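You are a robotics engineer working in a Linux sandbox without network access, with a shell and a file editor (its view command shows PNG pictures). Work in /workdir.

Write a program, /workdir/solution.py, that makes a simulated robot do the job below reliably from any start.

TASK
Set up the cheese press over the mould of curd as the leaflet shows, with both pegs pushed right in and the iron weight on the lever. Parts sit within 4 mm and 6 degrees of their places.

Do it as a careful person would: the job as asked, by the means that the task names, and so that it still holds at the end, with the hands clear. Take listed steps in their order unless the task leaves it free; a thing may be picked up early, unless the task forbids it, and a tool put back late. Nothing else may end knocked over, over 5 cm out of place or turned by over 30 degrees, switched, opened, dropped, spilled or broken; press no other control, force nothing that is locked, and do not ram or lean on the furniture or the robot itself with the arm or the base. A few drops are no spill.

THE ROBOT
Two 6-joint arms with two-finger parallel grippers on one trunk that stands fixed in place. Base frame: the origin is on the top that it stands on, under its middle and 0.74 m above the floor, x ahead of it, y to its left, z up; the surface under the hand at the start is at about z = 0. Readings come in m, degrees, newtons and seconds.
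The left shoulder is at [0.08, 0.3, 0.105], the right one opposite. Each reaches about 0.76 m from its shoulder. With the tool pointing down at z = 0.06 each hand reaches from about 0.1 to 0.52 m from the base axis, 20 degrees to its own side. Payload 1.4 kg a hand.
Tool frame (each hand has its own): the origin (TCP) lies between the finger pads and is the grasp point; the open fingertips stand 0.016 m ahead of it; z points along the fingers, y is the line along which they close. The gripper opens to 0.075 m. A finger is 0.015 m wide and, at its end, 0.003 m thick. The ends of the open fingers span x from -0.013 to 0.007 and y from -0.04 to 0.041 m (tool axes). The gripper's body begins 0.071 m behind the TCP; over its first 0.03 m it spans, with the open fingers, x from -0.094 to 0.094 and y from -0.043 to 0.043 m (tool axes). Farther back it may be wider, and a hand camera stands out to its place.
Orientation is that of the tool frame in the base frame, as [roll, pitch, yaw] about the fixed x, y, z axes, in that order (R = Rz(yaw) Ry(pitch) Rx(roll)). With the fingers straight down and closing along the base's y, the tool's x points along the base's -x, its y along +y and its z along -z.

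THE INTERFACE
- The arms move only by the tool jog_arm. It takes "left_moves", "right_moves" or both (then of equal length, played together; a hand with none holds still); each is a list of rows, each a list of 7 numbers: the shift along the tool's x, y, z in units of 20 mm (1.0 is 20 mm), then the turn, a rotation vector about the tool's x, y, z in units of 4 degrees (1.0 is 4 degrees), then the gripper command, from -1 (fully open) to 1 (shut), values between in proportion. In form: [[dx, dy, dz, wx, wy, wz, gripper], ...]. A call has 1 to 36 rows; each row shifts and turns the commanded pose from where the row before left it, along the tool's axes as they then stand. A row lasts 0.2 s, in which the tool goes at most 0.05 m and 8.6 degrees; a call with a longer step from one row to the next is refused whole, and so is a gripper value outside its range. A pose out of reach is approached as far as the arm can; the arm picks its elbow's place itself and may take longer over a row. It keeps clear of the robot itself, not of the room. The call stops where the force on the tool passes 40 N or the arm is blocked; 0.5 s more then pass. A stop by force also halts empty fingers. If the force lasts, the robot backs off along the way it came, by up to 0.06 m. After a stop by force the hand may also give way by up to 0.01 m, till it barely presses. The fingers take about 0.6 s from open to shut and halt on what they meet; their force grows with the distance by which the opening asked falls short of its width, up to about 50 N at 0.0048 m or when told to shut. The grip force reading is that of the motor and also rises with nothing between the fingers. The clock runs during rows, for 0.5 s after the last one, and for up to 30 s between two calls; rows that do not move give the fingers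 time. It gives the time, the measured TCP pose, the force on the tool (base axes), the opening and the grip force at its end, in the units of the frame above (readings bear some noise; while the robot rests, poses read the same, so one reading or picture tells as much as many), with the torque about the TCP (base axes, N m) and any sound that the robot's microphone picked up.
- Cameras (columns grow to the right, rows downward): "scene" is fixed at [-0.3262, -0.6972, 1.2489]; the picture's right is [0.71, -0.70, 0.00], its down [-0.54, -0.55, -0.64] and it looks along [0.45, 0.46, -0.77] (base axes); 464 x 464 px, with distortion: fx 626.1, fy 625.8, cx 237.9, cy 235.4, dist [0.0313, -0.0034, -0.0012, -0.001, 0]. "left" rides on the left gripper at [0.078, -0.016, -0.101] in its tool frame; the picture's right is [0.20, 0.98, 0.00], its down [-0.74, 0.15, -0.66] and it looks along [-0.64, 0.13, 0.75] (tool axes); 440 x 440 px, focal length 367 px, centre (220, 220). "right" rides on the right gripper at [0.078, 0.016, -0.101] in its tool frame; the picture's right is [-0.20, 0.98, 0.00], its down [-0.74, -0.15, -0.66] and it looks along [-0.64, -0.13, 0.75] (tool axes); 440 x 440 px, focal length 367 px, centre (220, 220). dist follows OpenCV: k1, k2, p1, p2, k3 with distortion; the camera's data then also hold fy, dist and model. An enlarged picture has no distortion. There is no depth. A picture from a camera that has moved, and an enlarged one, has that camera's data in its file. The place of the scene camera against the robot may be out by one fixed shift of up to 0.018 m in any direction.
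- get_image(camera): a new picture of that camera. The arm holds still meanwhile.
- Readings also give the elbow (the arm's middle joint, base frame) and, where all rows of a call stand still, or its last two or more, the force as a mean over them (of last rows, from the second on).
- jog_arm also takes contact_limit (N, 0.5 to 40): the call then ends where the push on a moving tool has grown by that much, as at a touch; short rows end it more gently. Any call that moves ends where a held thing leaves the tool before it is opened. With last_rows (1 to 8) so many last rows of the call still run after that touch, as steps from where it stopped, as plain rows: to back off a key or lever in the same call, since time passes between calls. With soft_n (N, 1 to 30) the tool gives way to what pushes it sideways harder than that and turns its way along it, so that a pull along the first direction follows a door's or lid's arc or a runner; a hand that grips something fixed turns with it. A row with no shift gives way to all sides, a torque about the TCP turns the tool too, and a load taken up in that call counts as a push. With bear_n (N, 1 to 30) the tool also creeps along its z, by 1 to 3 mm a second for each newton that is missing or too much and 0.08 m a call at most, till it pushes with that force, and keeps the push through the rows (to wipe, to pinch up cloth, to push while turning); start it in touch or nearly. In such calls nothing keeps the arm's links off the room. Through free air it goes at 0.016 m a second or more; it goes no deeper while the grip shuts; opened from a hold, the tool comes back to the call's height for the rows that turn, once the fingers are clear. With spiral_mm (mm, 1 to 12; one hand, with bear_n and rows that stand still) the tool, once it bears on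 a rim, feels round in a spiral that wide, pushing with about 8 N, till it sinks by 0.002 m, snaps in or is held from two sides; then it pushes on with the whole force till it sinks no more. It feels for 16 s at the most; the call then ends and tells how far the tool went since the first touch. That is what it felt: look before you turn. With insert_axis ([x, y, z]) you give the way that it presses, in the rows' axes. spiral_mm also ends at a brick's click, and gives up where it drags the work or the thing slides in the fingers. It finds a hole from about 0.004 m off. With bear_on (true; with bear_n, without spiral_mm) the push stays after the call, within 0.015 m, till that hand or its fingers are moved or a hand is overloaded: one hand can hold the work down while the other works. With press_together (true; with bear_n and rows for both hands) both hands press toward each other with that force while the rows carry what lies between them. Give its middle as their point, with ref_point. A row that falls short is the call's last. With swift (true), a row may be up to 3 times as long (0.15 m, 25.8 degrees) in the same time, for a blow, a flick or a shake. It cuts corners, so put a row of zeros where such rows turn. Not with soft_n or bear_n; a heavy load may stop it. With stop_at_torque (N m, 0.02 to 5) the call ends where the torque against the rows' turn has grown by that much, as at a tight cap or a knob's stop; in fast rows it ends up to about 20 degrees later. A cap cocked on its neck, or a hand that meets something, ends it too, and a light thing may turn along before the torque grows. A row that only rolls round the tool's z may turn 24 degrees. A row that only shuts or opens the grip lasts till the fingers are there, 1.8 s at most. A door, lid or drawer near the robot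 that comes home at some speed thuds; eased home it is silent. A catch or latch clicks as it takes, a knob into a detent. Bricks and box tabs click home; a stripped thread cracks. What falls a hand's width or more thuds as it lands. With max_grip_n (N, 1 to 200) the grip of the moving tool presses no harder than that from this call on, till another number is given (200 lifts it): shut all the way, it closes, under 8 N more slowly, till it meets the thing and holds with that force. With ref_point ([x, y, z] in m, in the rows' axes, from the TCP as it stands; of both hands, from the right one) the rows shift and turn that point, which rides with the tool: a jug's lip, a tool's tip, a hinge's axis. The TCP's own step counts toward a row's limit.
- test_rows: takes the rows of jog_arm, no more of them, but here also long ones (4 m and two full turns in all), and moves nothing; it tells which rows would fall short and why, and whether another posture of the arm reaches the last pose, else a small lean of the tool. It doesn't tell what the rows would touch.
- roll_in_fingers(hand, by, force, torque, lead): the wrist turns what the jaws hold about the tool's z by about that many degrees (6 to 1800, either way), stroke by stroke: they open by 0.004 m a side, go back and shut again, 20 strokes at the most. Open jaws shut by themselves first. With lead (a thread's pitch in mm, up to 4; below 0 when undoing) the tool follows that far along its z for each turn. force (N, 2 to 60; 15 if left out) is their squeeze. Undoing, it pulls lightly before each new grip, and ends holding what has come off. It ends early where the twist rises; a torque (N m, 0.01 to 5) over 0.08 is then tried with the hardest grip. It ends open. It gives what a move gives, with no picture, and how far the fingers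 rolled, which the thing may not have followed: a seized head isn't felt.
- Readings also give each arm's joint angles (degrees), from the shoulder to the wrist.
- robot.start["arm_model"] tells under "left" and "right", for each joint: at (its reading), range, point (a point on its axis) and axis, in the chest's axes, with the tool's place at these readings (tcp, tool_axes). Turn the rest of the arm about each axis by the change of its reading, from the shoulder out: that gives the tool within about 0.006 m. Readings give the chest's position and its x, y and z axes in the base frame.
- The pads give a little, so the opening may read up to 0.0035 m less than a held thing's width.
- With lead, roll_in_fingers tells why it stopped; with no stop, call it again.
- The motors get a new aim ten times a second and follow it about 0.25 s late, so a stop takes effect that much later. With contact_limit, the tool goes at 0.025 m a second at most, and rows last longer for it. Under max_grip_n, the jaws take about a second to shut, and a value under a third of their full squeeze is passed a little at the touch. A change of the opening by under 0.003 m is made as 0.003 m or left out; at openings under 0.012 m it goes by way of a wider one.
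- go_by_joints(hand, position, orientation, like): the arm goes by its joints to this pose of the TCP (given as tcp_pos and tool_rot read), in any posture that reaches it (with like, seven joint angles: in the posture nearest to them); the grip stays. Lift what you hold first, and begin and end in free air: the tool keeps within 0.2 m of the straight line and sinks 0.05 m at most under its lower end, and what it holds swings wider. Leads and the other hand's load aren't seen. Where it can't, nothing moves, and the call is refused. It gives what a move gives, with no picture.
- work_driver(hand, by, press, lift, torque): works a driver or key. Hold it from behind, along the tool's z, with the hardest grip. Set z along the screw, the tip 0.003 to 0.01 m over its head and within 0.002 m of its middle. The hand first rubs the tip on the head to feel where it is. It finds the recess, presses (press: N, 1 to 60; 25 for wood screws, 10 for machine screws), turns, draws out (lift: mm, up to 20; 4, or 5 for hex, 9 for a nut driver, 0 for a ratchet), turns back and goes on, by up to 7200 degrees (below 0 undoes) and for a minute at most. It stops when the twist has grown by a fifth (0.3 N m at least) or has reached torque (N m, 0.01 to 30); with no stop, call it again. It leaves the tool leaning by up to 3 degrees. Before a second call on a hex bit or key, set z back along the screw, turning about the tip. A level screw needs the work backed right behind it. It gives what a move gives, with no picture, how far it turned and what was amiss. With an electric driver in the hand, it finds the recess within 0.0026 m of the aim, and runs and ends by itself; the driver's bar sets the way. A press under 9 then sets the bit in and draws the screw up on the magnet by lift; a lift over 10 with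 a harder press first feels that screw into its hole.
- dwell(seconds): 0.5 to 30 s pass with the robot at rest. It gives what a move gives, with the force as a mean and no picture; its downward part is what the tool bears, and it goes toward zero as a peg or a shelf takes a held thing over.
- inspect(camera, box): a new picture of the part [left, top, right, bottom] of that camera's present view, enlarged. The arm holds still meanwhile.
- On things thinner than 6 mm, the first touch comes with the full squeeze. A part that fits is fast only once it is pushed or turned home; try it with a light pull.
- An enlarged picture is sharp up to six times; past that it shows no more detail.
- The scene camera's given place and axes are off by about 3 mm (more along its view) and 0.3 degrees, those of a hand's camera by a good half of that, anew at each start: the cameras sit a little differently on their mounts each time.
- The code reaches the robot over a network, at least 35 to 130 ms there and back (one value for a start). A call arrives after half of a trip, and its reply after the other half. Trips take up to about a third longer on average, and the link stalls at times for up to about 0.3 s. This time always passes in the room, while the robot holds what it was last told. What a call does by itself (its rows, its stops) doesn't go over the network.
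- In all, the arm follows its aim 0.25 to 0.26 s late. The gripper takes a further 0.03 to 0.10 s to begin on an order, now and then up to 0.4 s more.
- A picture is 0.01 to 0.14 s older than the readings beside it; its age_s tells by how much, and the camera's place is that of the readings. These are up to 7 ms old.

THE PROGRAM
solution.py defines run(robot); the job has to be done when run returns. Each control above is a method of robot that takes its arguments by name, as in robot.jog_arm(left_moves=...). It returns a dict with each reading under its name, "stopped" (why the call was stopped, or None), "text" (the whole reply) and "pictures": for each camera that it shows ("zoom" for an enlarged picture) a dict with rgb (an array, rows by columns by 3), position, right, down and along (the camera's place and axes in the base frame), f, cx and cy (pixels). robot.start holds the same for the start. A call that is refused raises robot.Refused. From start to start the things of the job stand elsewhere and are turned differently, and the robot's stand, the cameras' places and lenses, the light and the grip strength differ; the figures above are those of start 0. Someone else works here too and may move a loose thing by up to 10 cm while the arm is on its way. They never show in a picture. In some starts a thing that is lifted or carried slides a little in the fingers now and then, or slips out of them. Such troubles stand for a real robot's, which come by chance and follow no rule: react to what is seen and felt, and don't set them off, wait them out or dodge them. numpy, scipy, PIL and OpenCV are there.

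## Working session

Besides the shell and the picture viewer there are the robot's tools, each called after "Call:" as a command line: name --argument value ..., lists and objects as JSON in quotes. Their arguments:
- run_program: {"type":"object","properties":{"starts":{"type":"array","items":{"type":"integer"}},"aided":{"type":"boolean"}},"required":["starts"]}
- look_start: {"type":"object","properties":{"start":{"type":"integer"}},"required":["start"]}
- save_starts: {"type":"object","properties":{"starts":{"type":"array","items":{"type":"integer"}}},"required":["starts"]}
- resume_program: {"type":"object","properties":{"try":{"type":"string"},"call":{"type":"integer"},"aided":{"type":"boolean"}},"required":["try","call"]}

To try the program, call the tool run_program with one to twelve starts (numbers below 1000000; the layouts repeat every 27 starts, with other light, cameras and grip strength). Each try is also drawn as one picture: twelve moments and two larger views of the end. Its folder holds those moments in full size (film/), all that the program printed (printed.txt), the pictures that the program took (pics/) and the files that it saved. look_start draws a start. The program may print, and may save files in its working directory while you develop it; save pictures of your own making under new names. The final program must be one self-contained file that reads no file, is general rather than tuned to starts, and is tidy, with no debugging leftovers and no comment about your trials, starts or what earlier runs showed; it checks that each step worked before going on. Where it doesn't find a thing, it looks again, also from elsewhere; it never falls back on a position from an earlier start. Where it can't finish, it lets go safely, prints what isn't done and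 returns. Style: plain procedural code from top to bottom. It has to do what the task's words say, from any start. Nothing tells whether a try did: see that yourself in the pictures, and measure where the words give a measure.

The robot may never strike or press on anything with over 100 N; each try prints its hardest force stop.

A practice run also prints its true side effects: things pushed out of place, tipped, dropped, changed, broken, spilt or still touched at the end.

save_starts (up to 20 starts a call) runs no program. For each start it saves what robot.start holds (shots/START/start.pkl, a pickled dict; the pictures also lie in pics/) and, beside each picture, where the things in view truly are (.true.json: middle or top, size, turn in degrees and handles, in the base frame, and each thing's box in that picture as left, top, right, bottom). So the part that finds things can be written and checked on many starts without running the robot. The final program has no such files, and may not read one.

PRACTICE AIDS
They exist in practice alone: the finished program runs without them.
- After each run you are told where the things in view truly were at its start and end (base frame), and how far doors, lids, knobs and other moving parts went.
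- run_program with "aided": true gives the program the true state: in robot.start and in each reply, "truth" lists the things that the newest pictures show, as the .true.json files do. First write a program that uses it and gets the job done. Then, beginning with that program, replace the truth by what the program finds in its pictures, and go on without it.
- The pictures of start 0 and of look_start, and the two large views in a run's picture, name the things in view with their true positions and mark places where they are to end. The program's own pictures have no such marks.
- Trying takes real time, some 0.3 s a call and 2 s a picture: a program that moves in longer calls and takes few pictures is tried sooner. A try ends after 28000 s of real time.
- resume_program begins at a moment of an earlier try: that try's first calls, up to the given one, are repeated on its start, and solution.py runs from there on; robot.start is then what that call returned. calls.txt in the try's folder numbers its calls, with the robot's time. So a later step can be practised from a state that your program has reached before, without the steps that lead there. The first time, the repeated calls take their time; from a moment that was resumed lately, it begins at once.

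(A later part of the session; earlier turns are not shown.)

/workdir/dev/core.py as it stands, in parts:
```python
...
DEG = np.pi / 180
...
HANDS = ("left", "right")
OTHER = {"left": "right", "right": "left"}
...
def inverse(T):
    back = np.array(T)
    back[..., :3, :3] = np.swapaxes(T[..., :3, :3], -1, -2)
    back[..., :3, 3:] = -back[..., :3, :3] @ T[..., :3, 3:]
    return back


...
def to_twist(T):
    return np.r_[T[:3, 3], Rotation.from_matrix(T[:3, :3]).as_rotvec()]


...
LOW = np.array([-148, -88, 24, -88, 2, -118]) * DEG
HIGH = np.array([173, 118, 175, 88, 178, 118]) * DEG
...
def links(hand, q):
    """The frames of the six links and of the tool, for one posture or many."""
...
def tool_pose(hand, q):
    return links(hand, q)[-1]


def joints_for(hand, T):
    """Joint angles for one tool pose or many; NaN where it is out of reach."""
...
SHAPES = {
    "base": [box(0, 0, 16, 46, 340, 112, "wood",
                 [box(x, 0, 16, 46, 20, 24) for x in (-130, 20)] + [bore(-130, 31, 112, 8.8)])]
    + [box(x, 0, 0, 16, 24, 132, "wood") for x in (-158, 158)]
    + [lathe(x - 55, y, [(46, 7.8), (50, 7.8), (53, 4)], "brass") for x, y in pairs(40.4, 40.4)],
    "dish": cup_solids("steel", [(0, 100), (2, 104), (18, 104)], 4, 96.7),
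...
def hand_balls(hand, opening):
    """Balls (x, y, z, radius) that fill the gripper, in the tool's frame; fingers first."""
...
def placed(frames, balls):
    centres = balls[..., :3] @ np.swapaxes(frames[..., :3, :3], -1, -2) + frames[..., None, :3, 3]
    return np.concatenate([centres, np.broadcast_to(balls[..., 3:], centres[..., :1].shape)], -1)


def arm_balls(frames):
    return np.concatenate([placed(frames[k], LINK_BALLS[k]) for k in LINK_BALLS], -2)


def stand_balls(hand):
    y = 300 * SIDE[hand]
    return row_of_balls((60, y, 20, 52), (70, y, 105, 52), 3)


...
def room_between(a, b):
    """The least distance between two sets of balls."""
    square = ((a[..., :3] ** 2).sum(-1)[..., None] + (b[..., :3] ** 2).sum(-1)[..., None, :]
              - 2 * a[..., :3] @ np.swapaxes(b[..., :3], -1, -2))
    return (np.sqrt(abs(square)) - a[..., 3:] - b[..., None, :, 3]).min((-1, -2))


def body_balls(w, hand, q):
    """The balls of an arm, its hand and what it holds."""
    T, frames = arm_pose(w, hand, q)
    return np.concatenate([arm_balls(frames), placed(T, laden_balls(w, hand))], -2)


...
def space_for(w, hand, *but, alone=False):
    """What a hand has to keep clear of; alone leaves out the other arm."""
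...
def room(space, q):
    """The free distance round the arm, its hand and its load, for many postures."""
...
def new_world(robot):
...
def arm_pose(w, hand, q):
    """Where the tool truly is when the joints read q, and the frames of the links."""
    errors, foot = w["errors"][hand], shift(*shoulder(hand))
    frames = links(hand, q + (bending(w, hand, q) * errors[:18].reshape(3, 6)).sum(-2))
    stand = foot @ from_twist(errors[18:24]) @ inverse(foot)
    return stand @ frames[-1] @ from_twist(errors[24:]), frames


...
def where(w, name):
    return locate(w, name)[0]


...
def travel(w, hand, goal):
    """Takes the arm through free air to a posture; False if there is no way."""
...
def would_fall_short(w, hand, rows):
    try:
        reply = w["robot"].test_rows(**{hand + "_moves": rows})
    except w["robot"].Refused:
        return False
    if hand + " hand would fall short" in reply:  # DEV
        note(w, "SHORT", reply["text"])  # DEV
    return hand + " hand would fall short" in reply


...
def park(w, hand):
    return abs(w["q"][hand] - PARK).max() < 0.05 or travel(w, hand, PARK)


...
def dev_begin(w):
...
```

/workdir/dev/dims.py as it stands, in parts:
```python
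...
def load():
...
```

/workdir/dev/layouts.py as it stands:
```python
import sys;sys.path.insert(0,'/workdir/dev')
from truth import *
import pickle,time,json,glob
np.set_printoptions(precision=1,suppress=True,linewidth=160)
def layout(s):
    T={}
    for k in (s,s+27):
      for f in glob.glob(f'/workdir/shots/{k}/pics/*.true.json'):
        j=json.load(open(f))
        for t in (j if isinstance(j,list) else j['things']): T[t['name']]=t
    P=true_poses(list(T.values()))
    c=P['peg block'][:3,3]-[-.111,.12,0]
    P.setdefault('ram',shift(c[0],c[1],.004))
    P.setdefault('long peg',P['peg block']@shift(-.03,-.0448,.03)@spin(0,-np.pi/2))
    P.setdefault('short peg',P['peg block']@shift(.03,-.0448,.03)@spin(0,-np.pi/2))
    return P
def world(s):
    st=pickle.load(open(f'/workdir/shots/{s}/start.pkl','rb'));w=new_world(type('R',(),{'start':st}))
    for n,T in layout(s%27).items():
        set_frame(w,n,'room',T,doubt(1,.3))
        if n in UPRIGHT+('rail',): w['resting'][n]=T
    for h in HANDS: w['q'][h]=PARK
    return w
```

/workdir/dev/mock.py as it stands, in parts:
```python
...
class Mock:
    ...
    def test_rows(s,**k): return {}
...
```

```bash
cd /workdir && export OMP_NUM_THREADS=1 OPENBLAS_NUM_THREADS=1 && cat > /tmp/pr.py <<'E'
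import sys;sys.path.insert(0,'/workdir/dev')
from layouts import *
import re,collections
D=[]
for f in glob.glob('/workdir/runs/016_*/probe.pkl'):
    st,out=pickle.load(open(f,'rb'));D+=out
w=new_world(type('R',(),{'start':st}))
C=collections.Counter(re.sub(r'-?[\d.]+','N',t.replace('left','H').replace('right','H'))[:150] for h,q,t in D)
for k,v in C.most_common(12): print(v,k)
rows=[]
for h,q,t in D:
    bad='fall short' in t and ('no clear posture' in t)
    T,fr=arm_pose(w,h,q);tool=placed(T,hand_balls(h,OPEN));arm=arm_balls(fr);o=OTHER[h]
    rows.append([bad,'fall short' in t,room_between(tool,stand_balls(h)),room_between(tool,arm[:6]),room_between(tool,arm[6:9]),room_between(np.vstack([tool,arm[2:]]),TRUNK_BALLS),room_between(np.vstack([tool,arm]),body_balls(w,o,w['q'][o])),room_between(arm[9:],stand_balls(h)),(tool[:,2]-tool[:,3]).min()])
R=np.array(rows,float);pickle.dump((D,R),open('/tmp/pr.pkl','wb'))
for i in np.flatnonzero((R[:,0]>0)&(R[:,2:7].min(1)>0.008))[:45]: print(D[i][0][0],D[i][1]/DEG,R[i,2:]*1000,re.findall(r'\(row 1: (.{0,60})',D[i][2]))
print(R[:,0].sum(),((R[:,0]>0)&(R[:,2:7].min(1)>0.008)).sum())
E
python3 /tmp/pr.py
```

```text
1188 every row is in reach
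215 H hand would fall short: row N (row N: joint N at its end (N is at the shoulder); short by N m and N degrees; another posture of the arm reaches the l
79 H hand would fall short: row N (row N: the arm would meet the robot's body; short by N m and N degrees; no clear posture reaches the last pose from he
37 H hand would fall short: row N (row N: the arm would meet the robot's body; short by N m and N degrees; another posture of the arm reaches the last po
15 H hand would fall short: row N (row N: joint N at its end (N is at the shoulder); short by N m and N degrees; no clear posture reaches the last pose f
14 H hand would fall short: row N (row N: the arm would meet the other arm; short by N m and N degrees; no clear posture reaches the last pose from here;
5 H hand would fall short: row N (row N: the arm can't take that pose from this posture; short by N m and N degrees; another posture of the arm reaches 
4 H hand would fall short: row N (row N: the arm would meet the other arm; short by N m and N degrees; no clear posture reaches the last pose from here)
2 H hand would fall short: row N (row N: the arm would meet the other arm; short by N m and N degrees; another posture of the arm reaches the last pose)
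1 H hand would fall short: row N (row N: joint N, N at its end (N is at the shoulder); short by N m and N degrees; another posture of the arm reaches th
l [ 84.2  50.2  83.5 -62.9  14.4  15. ] [427.9 221.1 123.9  60.    8.4 279.   28.2] ["the arm would meet the robot's body; short by 0.043 m and 10"]
l [ 67.2  20.8  95.2 -60.9 128.1  80. ] [390.2 221.1 124.2 159.6  23.3 252.7 304.7] ['the arm would meet the other arm; short by 0.006 m and 1.0 d']
l [-98.1 -69.1 162.4  41.4  37.4 -64.4] [ 30.4  38.1 137.1  51.9 280.3  31.7  36.9] ["the arm would meet the robot's body; short by 0.126 m and 27"]
l [75.2 58.4 67.8 51.2  8.7  7.8] [287.8 126.6  93.1  45.3  17.  299.3  -8. ] ["the arm would meet the robot's body; short by 0.009 m and 1."]
l [  70.8   39.3   50.7   47.8  146.2 -114.7] [435.7 209.5 133.1 132.2  18.7 311.4 206.5] ['joint 4 at its end (1 is at the shoulder); short by 0.322 m ']
r [51.6 43.1 27.1 25.5 11.1  8.5] [419.  185.4 143.3 173.   21.5 318.  287.6] ['the arm would meet the other arm; short by 0.007 m and 1.0 d']
r [  77.9  -79.2  165.8   43.2   95.4 -112.8] [ 10.   24.6 134.7  82.2 342.2  11.6  52.1] ['joint 6 at its end (1 is at the shoulder); short by 0.073 m ']
r [-106.4   10.7  138.    73.5   68.5   72.2] [ 24.   34.4 110.  258.7 537.6 135.4  -1.9] ['joint 6 at its end (1 is at the shoulder); short by 0.124 m ']
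r [81.  59.6 67.4 84.1  5.2 23. ] [318.3  82.9  17.3  22.5  41.5 300.8  -5.5] ['joint 4 at its end (1 is at the shoulder); short by 0.481 m ']
r [ 72.8  25.5 117.8 -17.5  55.6 101.2] [298.7 232.9 147.7  74.1  27.3 209.8  19.4] ["the arm would meet the robot's body; short by 0.009 m and 1."]
r [64.1 30.2 46.1 38.  50.9 -0.3] [387.5 207.6 138.6 162.9  14.2 311.6 267.5] ['the arm would meet the other arm; short by 0.009 m and 2.0 d']
r [ 86.4  27.  125.  -33.7 158.1  79.1] [285.5 225.7 143.5  16.1  80.4 195.8  21.7] ["the arm would meet the robot's body; short by 0.013 m and 2."]
r [ 74.5 -44.9 163.4  50.2  58.7  78.2] [ 12.7  23.7 130.4  62.1 366.7  25.2  10.4] ["the arm would meet the robot's body; short by 0.157 m and 10"]
r [ 53.9 -38.5 145.7  83.8  43.4  31. ] [ 10.8  10.1  66.6  90.7 374.8  84.5  91.9] ['joint 4 at its end (1 is at the shoulder); short by 0.208 m ']
r [ 71.   24.9  49.   52.3  67.3 -40.2] [376.1 204.2 128.7 159.8  27.7 309.4 271.1] ['the arm would meet the other arm; short by 0.009 m and 2.0 d']
l [-94.2   1.  134.3  61.7  87.3  51.8] [ 56.1  65.  120.8 243.1 531.5 154.2  -6.4] ["the arm would meet the robot's body; short by 0.031 m and 13"]
l [-70.  -42.9 141.4  82.7 132.7 113.6] [  8.8  15.1 100.9  71.8 376.9 102.7  75. ] ['joint 4 at its end (1 is at the shoulder); short by 0.266 m ']
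l [58.8 31.1 43.1 32.4 41.  -8.6] [413.3 222.2 141.9 171.7  10.9 312.7 278.8] ['the arm would meet the other arm; short by 0.01 m and 2.0 de']
l [ 78.  -64.  162.8  29.1  39.4  13.9] [ 13.8  19.4 143.6  50.2 341.   39.4  69.5] ["the arm would meet the robot's body; short by 0.215 m and 49"]
l [-107.7  -53.8  169.9   -1.8   46.    -7.5] [ 42.   60.6 150.1 112.7 318.9  23.   21. ] ["the arm would meet the robot's body; short by 0.171 m and 44"]
l [ 66.8 -71.1 164.3  45.9  53.9 -92.2] [ 13.2  26.2 133.5  58.3 337.   17.5  23.3] ["the arm would meet the robot's body; short by 0.049 m and 23"]
l [ 90.3  56.   64.1  82.9 162.   50.8] [269.9 164.  101.5   8.9  16.7 305.6   6.5] ["the arm would meet the robot's body; short by 0.009 m and 2."]
l [71.9 27.1 49.2 54.  73.5 -6.4] [340.1 177.1 127.2 152.8  35.6 310.  254.2] ['the arm would meet the other arm; short by 0.006 m and 1.0 d']
r [ 73.4  23.   71.9 -25.7 124.4 -30.2] [447.2 238.  145.2 149.4   9.5 288.5 287.2] ['the arm would meet the other arm; short by 0.025 m and 5.0 d']
r [-101.3  -25.7  156.    40.2   68.1   85.2] [ 53.   62.6 136.7 166.8 417.8  72.5  -2. ] ['joint 6 at its end (1 is at the shoulder); short by 0.128 m ']
r [ 90.6  27.7  91.4  38.5  64.3 -63.8] [318.4 216.7 137.8  34.2  63.  263.6  21.1] ["the arm would meet the robot's body; short by 0.015 m and 4."]
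l [-94.2   1.  134.3  61.7  87.3  51.8] [ 56.1  65.  120.8 243.1 531.5 154.2  -6.4] ["the arm would meet the robot's body; short by 0.032 m and 13"]
l [-70.  -42.9 141.4  82.7 132.7 113.6] [  8.8  15.1 100.9  71.8 376.9 102.7  75. ] ['joint 4 at its end (1 is at the shoulder); short by 0.268 m ']
l [58.8 31.1 43.1 32.4 41.  -8.6] [413.3 222.2 141.9 171.7  10.9 312.7 278.8] ['the arm would meet the other arm; short by 0.009 m and 2.0 d']
l [ 78.  -64.  162.8  29.1  39.4  13.9] [ 13.8  19.4 143.6  50.2 341.   39.4  69.5] ["the arm would meet the robot's body; short by 0.215 m and 49"]
l [-107.7  -53.8  169.9   -1.8   46.    -7.5] [ 42.   60.6 150.1 112.7 318.9  23.   21. ] ["the arm would meet the robot's body; short by 0.171 m and 44"]
l [ 66.8 -71.1 164.3  45.9  53.9 -92.2] [ 13.2  26.2 133.5  58.3 337.   17.5  23.3] ["the arm would meet the robot's body; short by 0.048 m and 23"]
l [ 90.3  56.   64.1  82.9 162.   50.8] [269.9 164.  101.5   8.9  16.7 305.6   6.5] ["the arm would meet the robot's body; short by 0.009 m and 2."]
l [71.9 27.1 49.2 54.  73.5 -6.4] [340.1 177.1 127.2 152.8  35.6 310.  254.2] ['the arm would meet the other arm; short by 0.005 m and 1.0 d']
l [-20.    9.9 154.1  75.4 170.4 -39.6] [ 31.6  27.7  31.3 250.4 519.   53.6  39.9] ['joint 4 at its end (1 is at the shoulder); short by 0.309 m ']
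r [ 73.4  23.   71.9 -25.7 124.4 -30.2] [447.2 238.  145.2 149.4   9.5 288.5 287.2] ['the arm would meet the other arm; short by 0.024 m and 5.0 d']
r [-101.3  -25.7  156.    40.2   68.1   85.2] [ 53.   62.6 136.7 166.8 417.8  72.5  -2. ] ['joint 6 at its end (1 is at the shoulder); short by 0.127 m ']
r [ 90.6  27.7  91.4  38.5  64.3 -63.8] [318.4 216.7 137.8  34.2  63.  263.6  21.1] ["the arm would meet the robot's body; short by 0.015 m and 4."]
112.0 38
```

```bash
cd /workdir && cat > solution.py <<'E'
import sys;sys.path.insert(0,'/workdir/dev')
from core import *
import pickle
def run(robot):
    w=new_world(robot);dev_begin(w);rng=np.random.default_rng(int(abs(robot.start['whey' and 'truth'][0]['centre'][0])*1e4));out=[]
    for h in HANDS: park(w,h)
    def probe(hand,count,near_other):
        bare=dict(w,frames={k:v for k,v in w['frames'].items() if k not in SHAPES})
        space=space_for(bare,hand)
        q=rng.uniform(LOW+.03,HIGH-.03,(60000,6));T=tool_pose(hand,q)
        ok=(abs(np.nan_to_num(joints_for(hand,T),nan=9)-q).max(1)<.01)&(T[:,2,3]>.02)&(T[:,2,3]<.5)&(T[:,0,3]>0)&(T[:,2,2]<.4)&(abs(q[:,0])<1.7)
        if near_other: ok&=np.linalg.norm(T[:,:3,3]-where(w,OTHER[hand])[:3,3],axis=1)<.2
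        q=q[ok][:4500];r=np.concatenate([room(space,q[i:i+300]) for i in range(0,len(q),300)])
        floor=np.array([(lambda b:(b[:,2]-b[:,3]).min())(placed(tool_pose(hand,p),space['balls'])) for p in q])
        q=q[(r>-.03)&(r<.02)&(floor>r+.001)&(floor>0)][:count]
        for p in q:
            t=1-np.linspace(1,0,37)**1.6;Q=w['aim'][hand]+t[:,None]*(p-w['aim'][hand]);T=tool_pose(hand,Q)
            rows=[(to_twist(s)/np.repeat([.02,4*DEG],3)).tolist()+[-1] for s in inverse(T[:-1])@T[1:]]
            try: t=robot.test_rows(**{hand+'_moves':rows})['text']
            except robot.Refused as e: t='REFUSED '+str(e)
            out.append((hand,Q[1:],w['q'][OTHER[hand]],t))
    for hand in HANDS:
        probe(hand,130,False)
    for hand in HANDS:
        o=OTHER[hand];n=0
        while n<3:
            p=rng.uniform(LOW+.2,HIGH-.2);T=tool_pose(o,p)
            if abs(T[1,3])<.15 and .25<T[0,3]<.5 and .25<T[2,3]<.4 and T[2,2]<.2 and room(space_for(w,o),p[None])[0]>.05 and travel(w,o,p):
                probe(hand,25,True);n+=1
        park(w,o)
    pickle.dump(out,open('probe.pkl','wb'))
E
```

```text
(no output)
```

Call:
run_program --starts '[14,22]' --aided true

```text
start 14: the program ran to its end; ended at 106 s after 430 calls; force stops 0; side effects: none; picture: runs/017_start14/film.png
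truly, at the start (base frame, m): cheese press base middle [0.314, -0.283, 0.027], turned -92.0 degrees; whey dish middle [0.057, -0.121, 0.009], turned -12.0 degrees; cheese mould middle [0.332, 0.012, 0.036], turned 143.0 degrees; round follower middle [0.169, 0.009, 0.019], turned -2.0 degrees; drilled post middle [0.171, -0.232, 0.119], turned -134.0 degrees; plain post middle [0.554, -0.494, 0.119], turned 62.0 degrees; guide rail middle [0.245, -0.657, 0.008], turned -27.0 degrees; square ram middle [0.408, -0.65, 0.047], turned -90.0 degrees; press lever middle [0.438, -0.25, 0.038], turned -90.0 degrees; iron weight middle [0.374, 0.138, 0.017], turned -69.0 degrees; long peg middle [0.282, -0.5, 0.03], turned -90.0 degrees; short peg middle [0.261, -0.56, 0.031], turned -90.0 degrees; leaflet middle [0.595, -0.038, 0.133], turned -87.0 degrees
truly, at the end (base frame, m): cheese press base middle [0.314, -0.283, 0.027], turned -92.0 degrees; whey dish middle [0.057, -0.121, 0.009], turned -12.0 degrees; cheese mould middle [0.332, 0.012, 0.036], turned 143.0 degrees; round follower middle [0.169, 0.009, 0.019], turned -2.0 degrees; drilled post middle [0.171, -0.232, 0.119], turned -134.0 degrees; plain post middle [0.554, -0.494, 0.119], turned 62.0 degrees; guide rail middle [0.245, -0.657, 0.008], turned -27.0 degrees; square ram middle [0.408, -0.65, 0.047], turned -90.0 degrees; press lever middle [0.438, -0.25, 0.038], turned -90.0 degrees; iron weight middle [0.374, 0.138, 0.017], turned -69.0 degrees; long peg middle [0.282, -0.5, 0.03], turned -90.0 degrees; short peg middle [0.261, -0.56, 0.031], turned -90.0 degrees

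start 22: the program ran to its end; ended at 75 s after 430 calls; force stops 0; side effects: none; picture: runs/017_start22/film.png
truly, at the start (base frame, m): cheese press base middle [0.304, 0.287, 0.027], turned -91.0 degrees; whey dish middle [0.114, 0.445, 0.009], turned 161.0 degrees; cheese mould middle [0.45, 0.491, 0.036], turned -117.0 degrees; round follower middle [0.105, 0.619, 0.019], turned 89.0 degrees; drilled post middle [0.226, 0.042, 0.119], turned -50.0 degrees; plain post middle [0.577, 0.034, 0.119], turned 58.0 degrees; guide rail middle [0.169, -0.11, 0.008], turned 142.0 degrees; square ram middle [0.458, -0.15, 0.047], turned -90.0 degrees; press lever middle [0.488, 0.25, 0.038], turned -90.0 degrees; iron weight middle [0.477, 0.614, 0.017], turned -8.0 degrees; long peg middle [0.332, 0.0, 0.03], turned -90.0 degrees; leaflet middle [0.644, 0.496, 0.133], turned -89.0 degrees
truly, at the end (base frame, m): cheese press base middle [0.304, 0.287, 0.027], turned -91.0 degrees; whey dish middle [0.114, 0.445, 0.009], turned 161.0 degrees; cheese mould middle [0.45, 0.491, 0.036], turned -117.0 degrees; round follower middle [0.105, 0.619, 0.019], turned 89.0 degrees; drilled post middle [0.226, 0.042, 0.119], turned -50.0 degrees; plain post middle [0.577, 0.034, 0.119], turned 58.0 degrees; guide rail middle [0.169, -0.11, 0.008], turned 142.0 degrees; square ram middle [0.458, -0.15, 0.047], turned -90.0 degrees; press lever middle [0.488, 0.25, 0.038], turned -90.0 degrees; iron weight middle [0.477, 0.614, 0.017], turned -8.0 degrees
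```

```bash
cd /workdir && export OMP_NUM_THREADS=1 OPENBLAS_NUM_THREADS=1 && cat > /tmp/pr2.py <<'E'
import sys;sys.path.insert(0,'/workdir/dev')
from layouts import *
import re,collections
D=[]
for f in glob.glob('/workdir/runs/017_*/probe.pkl'): D+=pickle.load(open(f,'rb'))
print(len(D),[t for *_,t in D if 'short' in t][:2])
def pair(a,b):
    d=np.linalg.norm(a[:,None,:3]-b[:,:3],axis=2)-a[:,None,3]-b[:,3];i,j=np.unravel_index(d.argmin(),d.shape);return d[i,j],i,j
def body(h,q):
    fr=links(h,q);return np.vstack([placed(fr[-1],hand_balls(h,OPEN)),arm_balls(fr)])
out=[]
for h,Q,qo,t in D:
    m=re.search(r'short: row (\d+)',t);k=int(m.group(1))-1 if m else None
    why='body' if "robot's body" in t else 'other' if 'other arm' in t else 'self' if m else 'ok'
    q=Q[-1] if k is None else Q[k] if k==0 else (Q[k]+Q[k-1])/2
    b=body(h,q);o=body(OTHER[h],qo);n=len(hand_balls(h,OPEN))
    P={'stand':pair(b[:n],stand_balls(h)),'upper':pair(b[:n],b[n:n+9]),'trunk':pair(np.vstack([b[:n],b[n+2:]]),TRUNK_BALLS),'ostand':pair(b,stand_balls(OTHER[h])),'other':pair(b,o)}
    out.append((h,q,qo,why,P,t))
pickle.dump(out,open('/tmp/pr2.pkl','wb'))
for why in ('body','other','self','ok'):
    G=collections.defaultdict(list)
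    for h,q,qo,y,P,t in out:
        if y==why:
            k=min(P,key=lambda k:P[k][0]) if y!='other' else 'other';G[k].append(P[k][0]*1000)
    for k,v in G.items(): print(why,k,len(v),np.percentile(v,[0,10,25,50,75,90,97,100]))
print(n)
for key in ('stand','upper','trunk','other'):
    G=collections.defaultdict(list)
    for h,q,qo,y,P,t in out:
        if y in('body','other') and (min(P,key=lambda k:P[k][0]) if y!='other' else 'other')==key: G[P[key][1]].append(round(P[key][0]*1000))
    print(key,{int(i):(len(v),int(np.median(v)),max(v)) for i,v in sorted(G.items())})
E
python3 /tmp/pr2.py | cut -c1-900
```

```text
820 ["left hand would fall short: row 30, 31, 32, 33 (row 30: the arm would meet the robot's body; short by 0.005 m and 3.0 degrees; no clear posture reaches the last pose from here)", "left hand would fall short: row 33 (row 33: the arm would meet the robot's body; short by 0.004 m and 1.0 degrees; no clear posture reaches the last pose from here; it does with the tool turned by [2.0, 15.0, -2.0] degrees about the base axes)"]
body upper 37 [-18.3 -14.   -9.   -4.7  -0.3   3.7  16.5  35.2]
body stand 62 [-15.5  -4.6   0.9   4.3  11.1  19.9  27.1  34.4]
body trunk 9 [-27.4 -16.5 -11.4  -9.2  -3.1   8.7  20.5  25.6]
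body ostand 2 [10.7 11.  11.3 12.  12.7 13.  13.2 13.3]
other other 108 [-34.2 -21.3 -13.3  -4.8   0.    5.2  11.8  28.9]
ok trunk 125 [-24.1 -13.8  -4.7   6.4  16.   21.7  23.6  24. ]
ok upper 147 [-11.8   2.9  18.1 131.1 145.6 148.9 150.1 152.1]
ok stand 69 [-22.1  -4.9   3.   11.   15.9  17.8  19.   30.7]
ok ostand 6 [-1.   4.3 10.  14.4 19.  19.5 19.5 19.5]
ok other 255 [-23.  -15.9  -7.3   5.2  15.1  20.6  23.7  84.6]
54
stand {1: (1, 14, 14), 12: (1, 0, 0), 13: (1, 0, 0), 18: (1, 5, 5), 24: (5, 13, 21), 25: (7, 8, 10), 26: (1, 1, 1), 27: (1, 7, 7), 29: (3, 6, 11), 30: (2, 10, 14), 31: (5, 7, 20), 44: (32, 2, 34), 48: (1, 26, 26), 49: (1, 7, 7)}
upper {44: (35, -5, 17), 48: (2, 19, 35)}
trunk {0: (3, -11, -3), 4: (1, 26, 26), 10: (1, -6, -6), 30: (1, -9, -9), 44: (1, -27, -27), 60: (1, 4, 4), 64: (1, -11, -11)}
other {0: (9, -4, 14), 1: (5, -2, 8), 2: (3, 6, 29), 4: (1, -16, -16), 6: (1, -8, -8), 9: (1, -33, -33), 10: (2, 1, 5), 11: (1, -3, -3), 18: (2, -11, -11), 21: (1, -24, -24), 22: (1, 3, 3), 24: (2, 3, 7), 25: (2, -10, -10), 29: (1, -15, -15), 30: (1, 15, 15), 31: (4, -16, 8), 33: (2, -14, -5), 34: (1, -9, -9), 37: (1, -21, -21), 39: (1, -11, -11), 43: (1, -16, -16), 44: (5, -13, -5), 45: (3, -16, -13), 46: (5, -32, -2), 47: (2, -13, -13), 48: (4, 0, 4), 49: (4, -3, 5), 50: (1, -7, -7), 52: (2, -5, 12), 65: (1, 4, 4), 66: (2, 8, 11), 67: (1, -8, -8), 68: (31, -3, 6), 69: (4, -3, 5)}
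```

```bash
cd /workdir && export OMP_NUM_THREADS=1 OPENBLAS_NUM_THREADS=1 && cat > /tmp/pr3.py <<'E'
import sys;sys.path.insert(0,'/workdir/dev')
from layouts import *
out=pickle.load(open('/tmp/pr2.pkl','rb'))
out.append(('left',np.array([-67.2,-32.7,159,39.6,63.8,111.4])*DEG,PARK,'L22',None,''))
for h,q,qo,y,P,t in out:
    if y=='L22' or y=='body' and min(v[0] for v in P.values())>0.011:
        fr=links(h,q);b=placed(fr[-1],hand_balls(h,OPEN));d=np.linalg.norm(b[:,None,:3]-stand_balls(h)[:,:3],axis=2).min(1)-b[:,3]-.052;i=d.argmin();j=(b[:,2]-b[:,3]).argmin()
        print(y,h[0],np.round(q/DEG).astype(int),'d %.0f'%(d[i]*1000),i,np.round((b[i,:3]-[.06,.3*SIDE[h],0])*[1,SIDE[h],1]*1000).astype(int),'low',j,np.round((b[j,:3]-[.06,.3*SIDE[h],0])*[1,SIDE[h],1]*1000).astype(int),P and min(P,key=lambda k:P[k][0]))
print(hand_balls('left',OPEN)[[24,25,31,44,45,46,48,49]]*1000)
E
python3 /tmp/pr3.py; python3 -c "
from PIL import Image
im=Image.open('/workdir/runs/015_start14/film/'+sorted(__import__('os').listdir('/workdir/runs/015_start14/film'))[0]);print(im.size)"; ls runs/015_start14/film
```

```text
body l [ 72   1 130  73  98 -27] d 41 3 [ 39 -91  56] low 0 [ 117 -102   41] upper
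body l [-76 -27 140  72 108  42] d 23 44 [ 87  33 150] low 1 [ 30 117  41] stand
body l [ 67 -59 162  15 103  -7] d 25 44 [ 50 -85  66] low 44 [ 50 -85  66] stand
body l [ 39   3 138  70 143  68] d 31 44 [ 60 -86  53] low 1 [176  -1  13] stand
body l [ -1  24 152  76  14  41] d 35 30 [ 54 -89  60] low 31 [ 141 -106   22] upper
body l [-41 -47 162  45 136 -50] d 26 48 [ 70  80 154] low 1 [-20 158  36] stand
body r [ 44 -33 141  66  91 -48] d 13 24 [ 58 -59 122] low 0 [ 73 -59  50] stand
body r [ 43 -33 145  66  60 108] d 14 31 [ 30 -77 110] low 0 [  57 -210   79] stand
body r [-29   3 145  75 134 -49] d 14 30 [51 65 58] low 31 [101 146  42] stand
body r [ 74 -72 163  28  85  16] d 19 44 [-35 -81  75] low 44 [-35 -81  75] stand
body r [ 93 -59 163   7 106  -7] d 47 44 [   8 -118   69] low 44 [   8 -118   69] trunk
body r [ 60  -5 139  58 150  52] d 34 44 [ 50 -97  59] low 0 [196 -86  32] stand
body l [-48 -10 133  79  81 -79] d 14 1 [44 59 62] low 0 [ 79 121  31] stand
body l [-76 -41 145  66 118  66] d 18 24 [-17  77 119] low 1 [  6 166  51] stand
body l [ 70 -59 142  69 116  82] d 11 24 [ 39 -59 144] low 0 [ 77 -87  88] stand
body l [ -61  -25  138   73   90 -101] d 20 31 [ 66  62 128] low 0 [ 54 175  48] stand
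body r [ 80 -22 148  67 134 -48] d 21 24 [ 81 -47 121] low 30 [ 49 -94  69] stand
body r [ 64 -36 152  47 158  42] d 14 44 [ 53 -72  62] low 44 [ 53 -72  62] stand
body r [-47 -60 148  63  83  98] d 11 29 [ 60  54 124] low 1 [139  43  78] stand
body r [ 72  42  78  19  51 -26] d 369 44 [ 130 -423   45] low 44 [ 130 -423   45] ostand
L22 l [-67 -33 159  40  64 111] d 35 30 [67 77 42] low 0 [173  81  22] None
[[  -4.    48.5  -60.    13. ]
 [  -4.   -48.5  -60.    13. ]
 [ -82.   -48.5  -58.    14. ]
 [  85.   -17.  -109.    20. ]
 [ -84.     0.   -92.    16. ]
 [ -44.     0.   -95.    32. ]
 [ -44.     0.  -145.    33.3]
 [ -44.     0.  -170.    34. ]]
(640, 400)
00_0s.png
01_41s.png
02_92s.png
03_138s.png
04_204s.png
05_289s.png
06_450s.png
07_629s.png
08_788s.png
09_925s.png
10_1140s.png
11_1272s.png
```

```bash
cd /workdir; ls; wc -l src/*.py
```

```text
bak
dev
pics
runs
shots
solution.py
src
start0
tools
v
  227 src/p1_geometry.py
   67 src/p2_shapes.py
  198 src/p3_paths.py
  238 src/p4_fitting.py
  305 src/p5_belief.py
  161 src/p6_motion.py
  232 src/p7_grasps.py
  318 src/p9_job.py
   95 src/pz_dev.py
 1841 total
```

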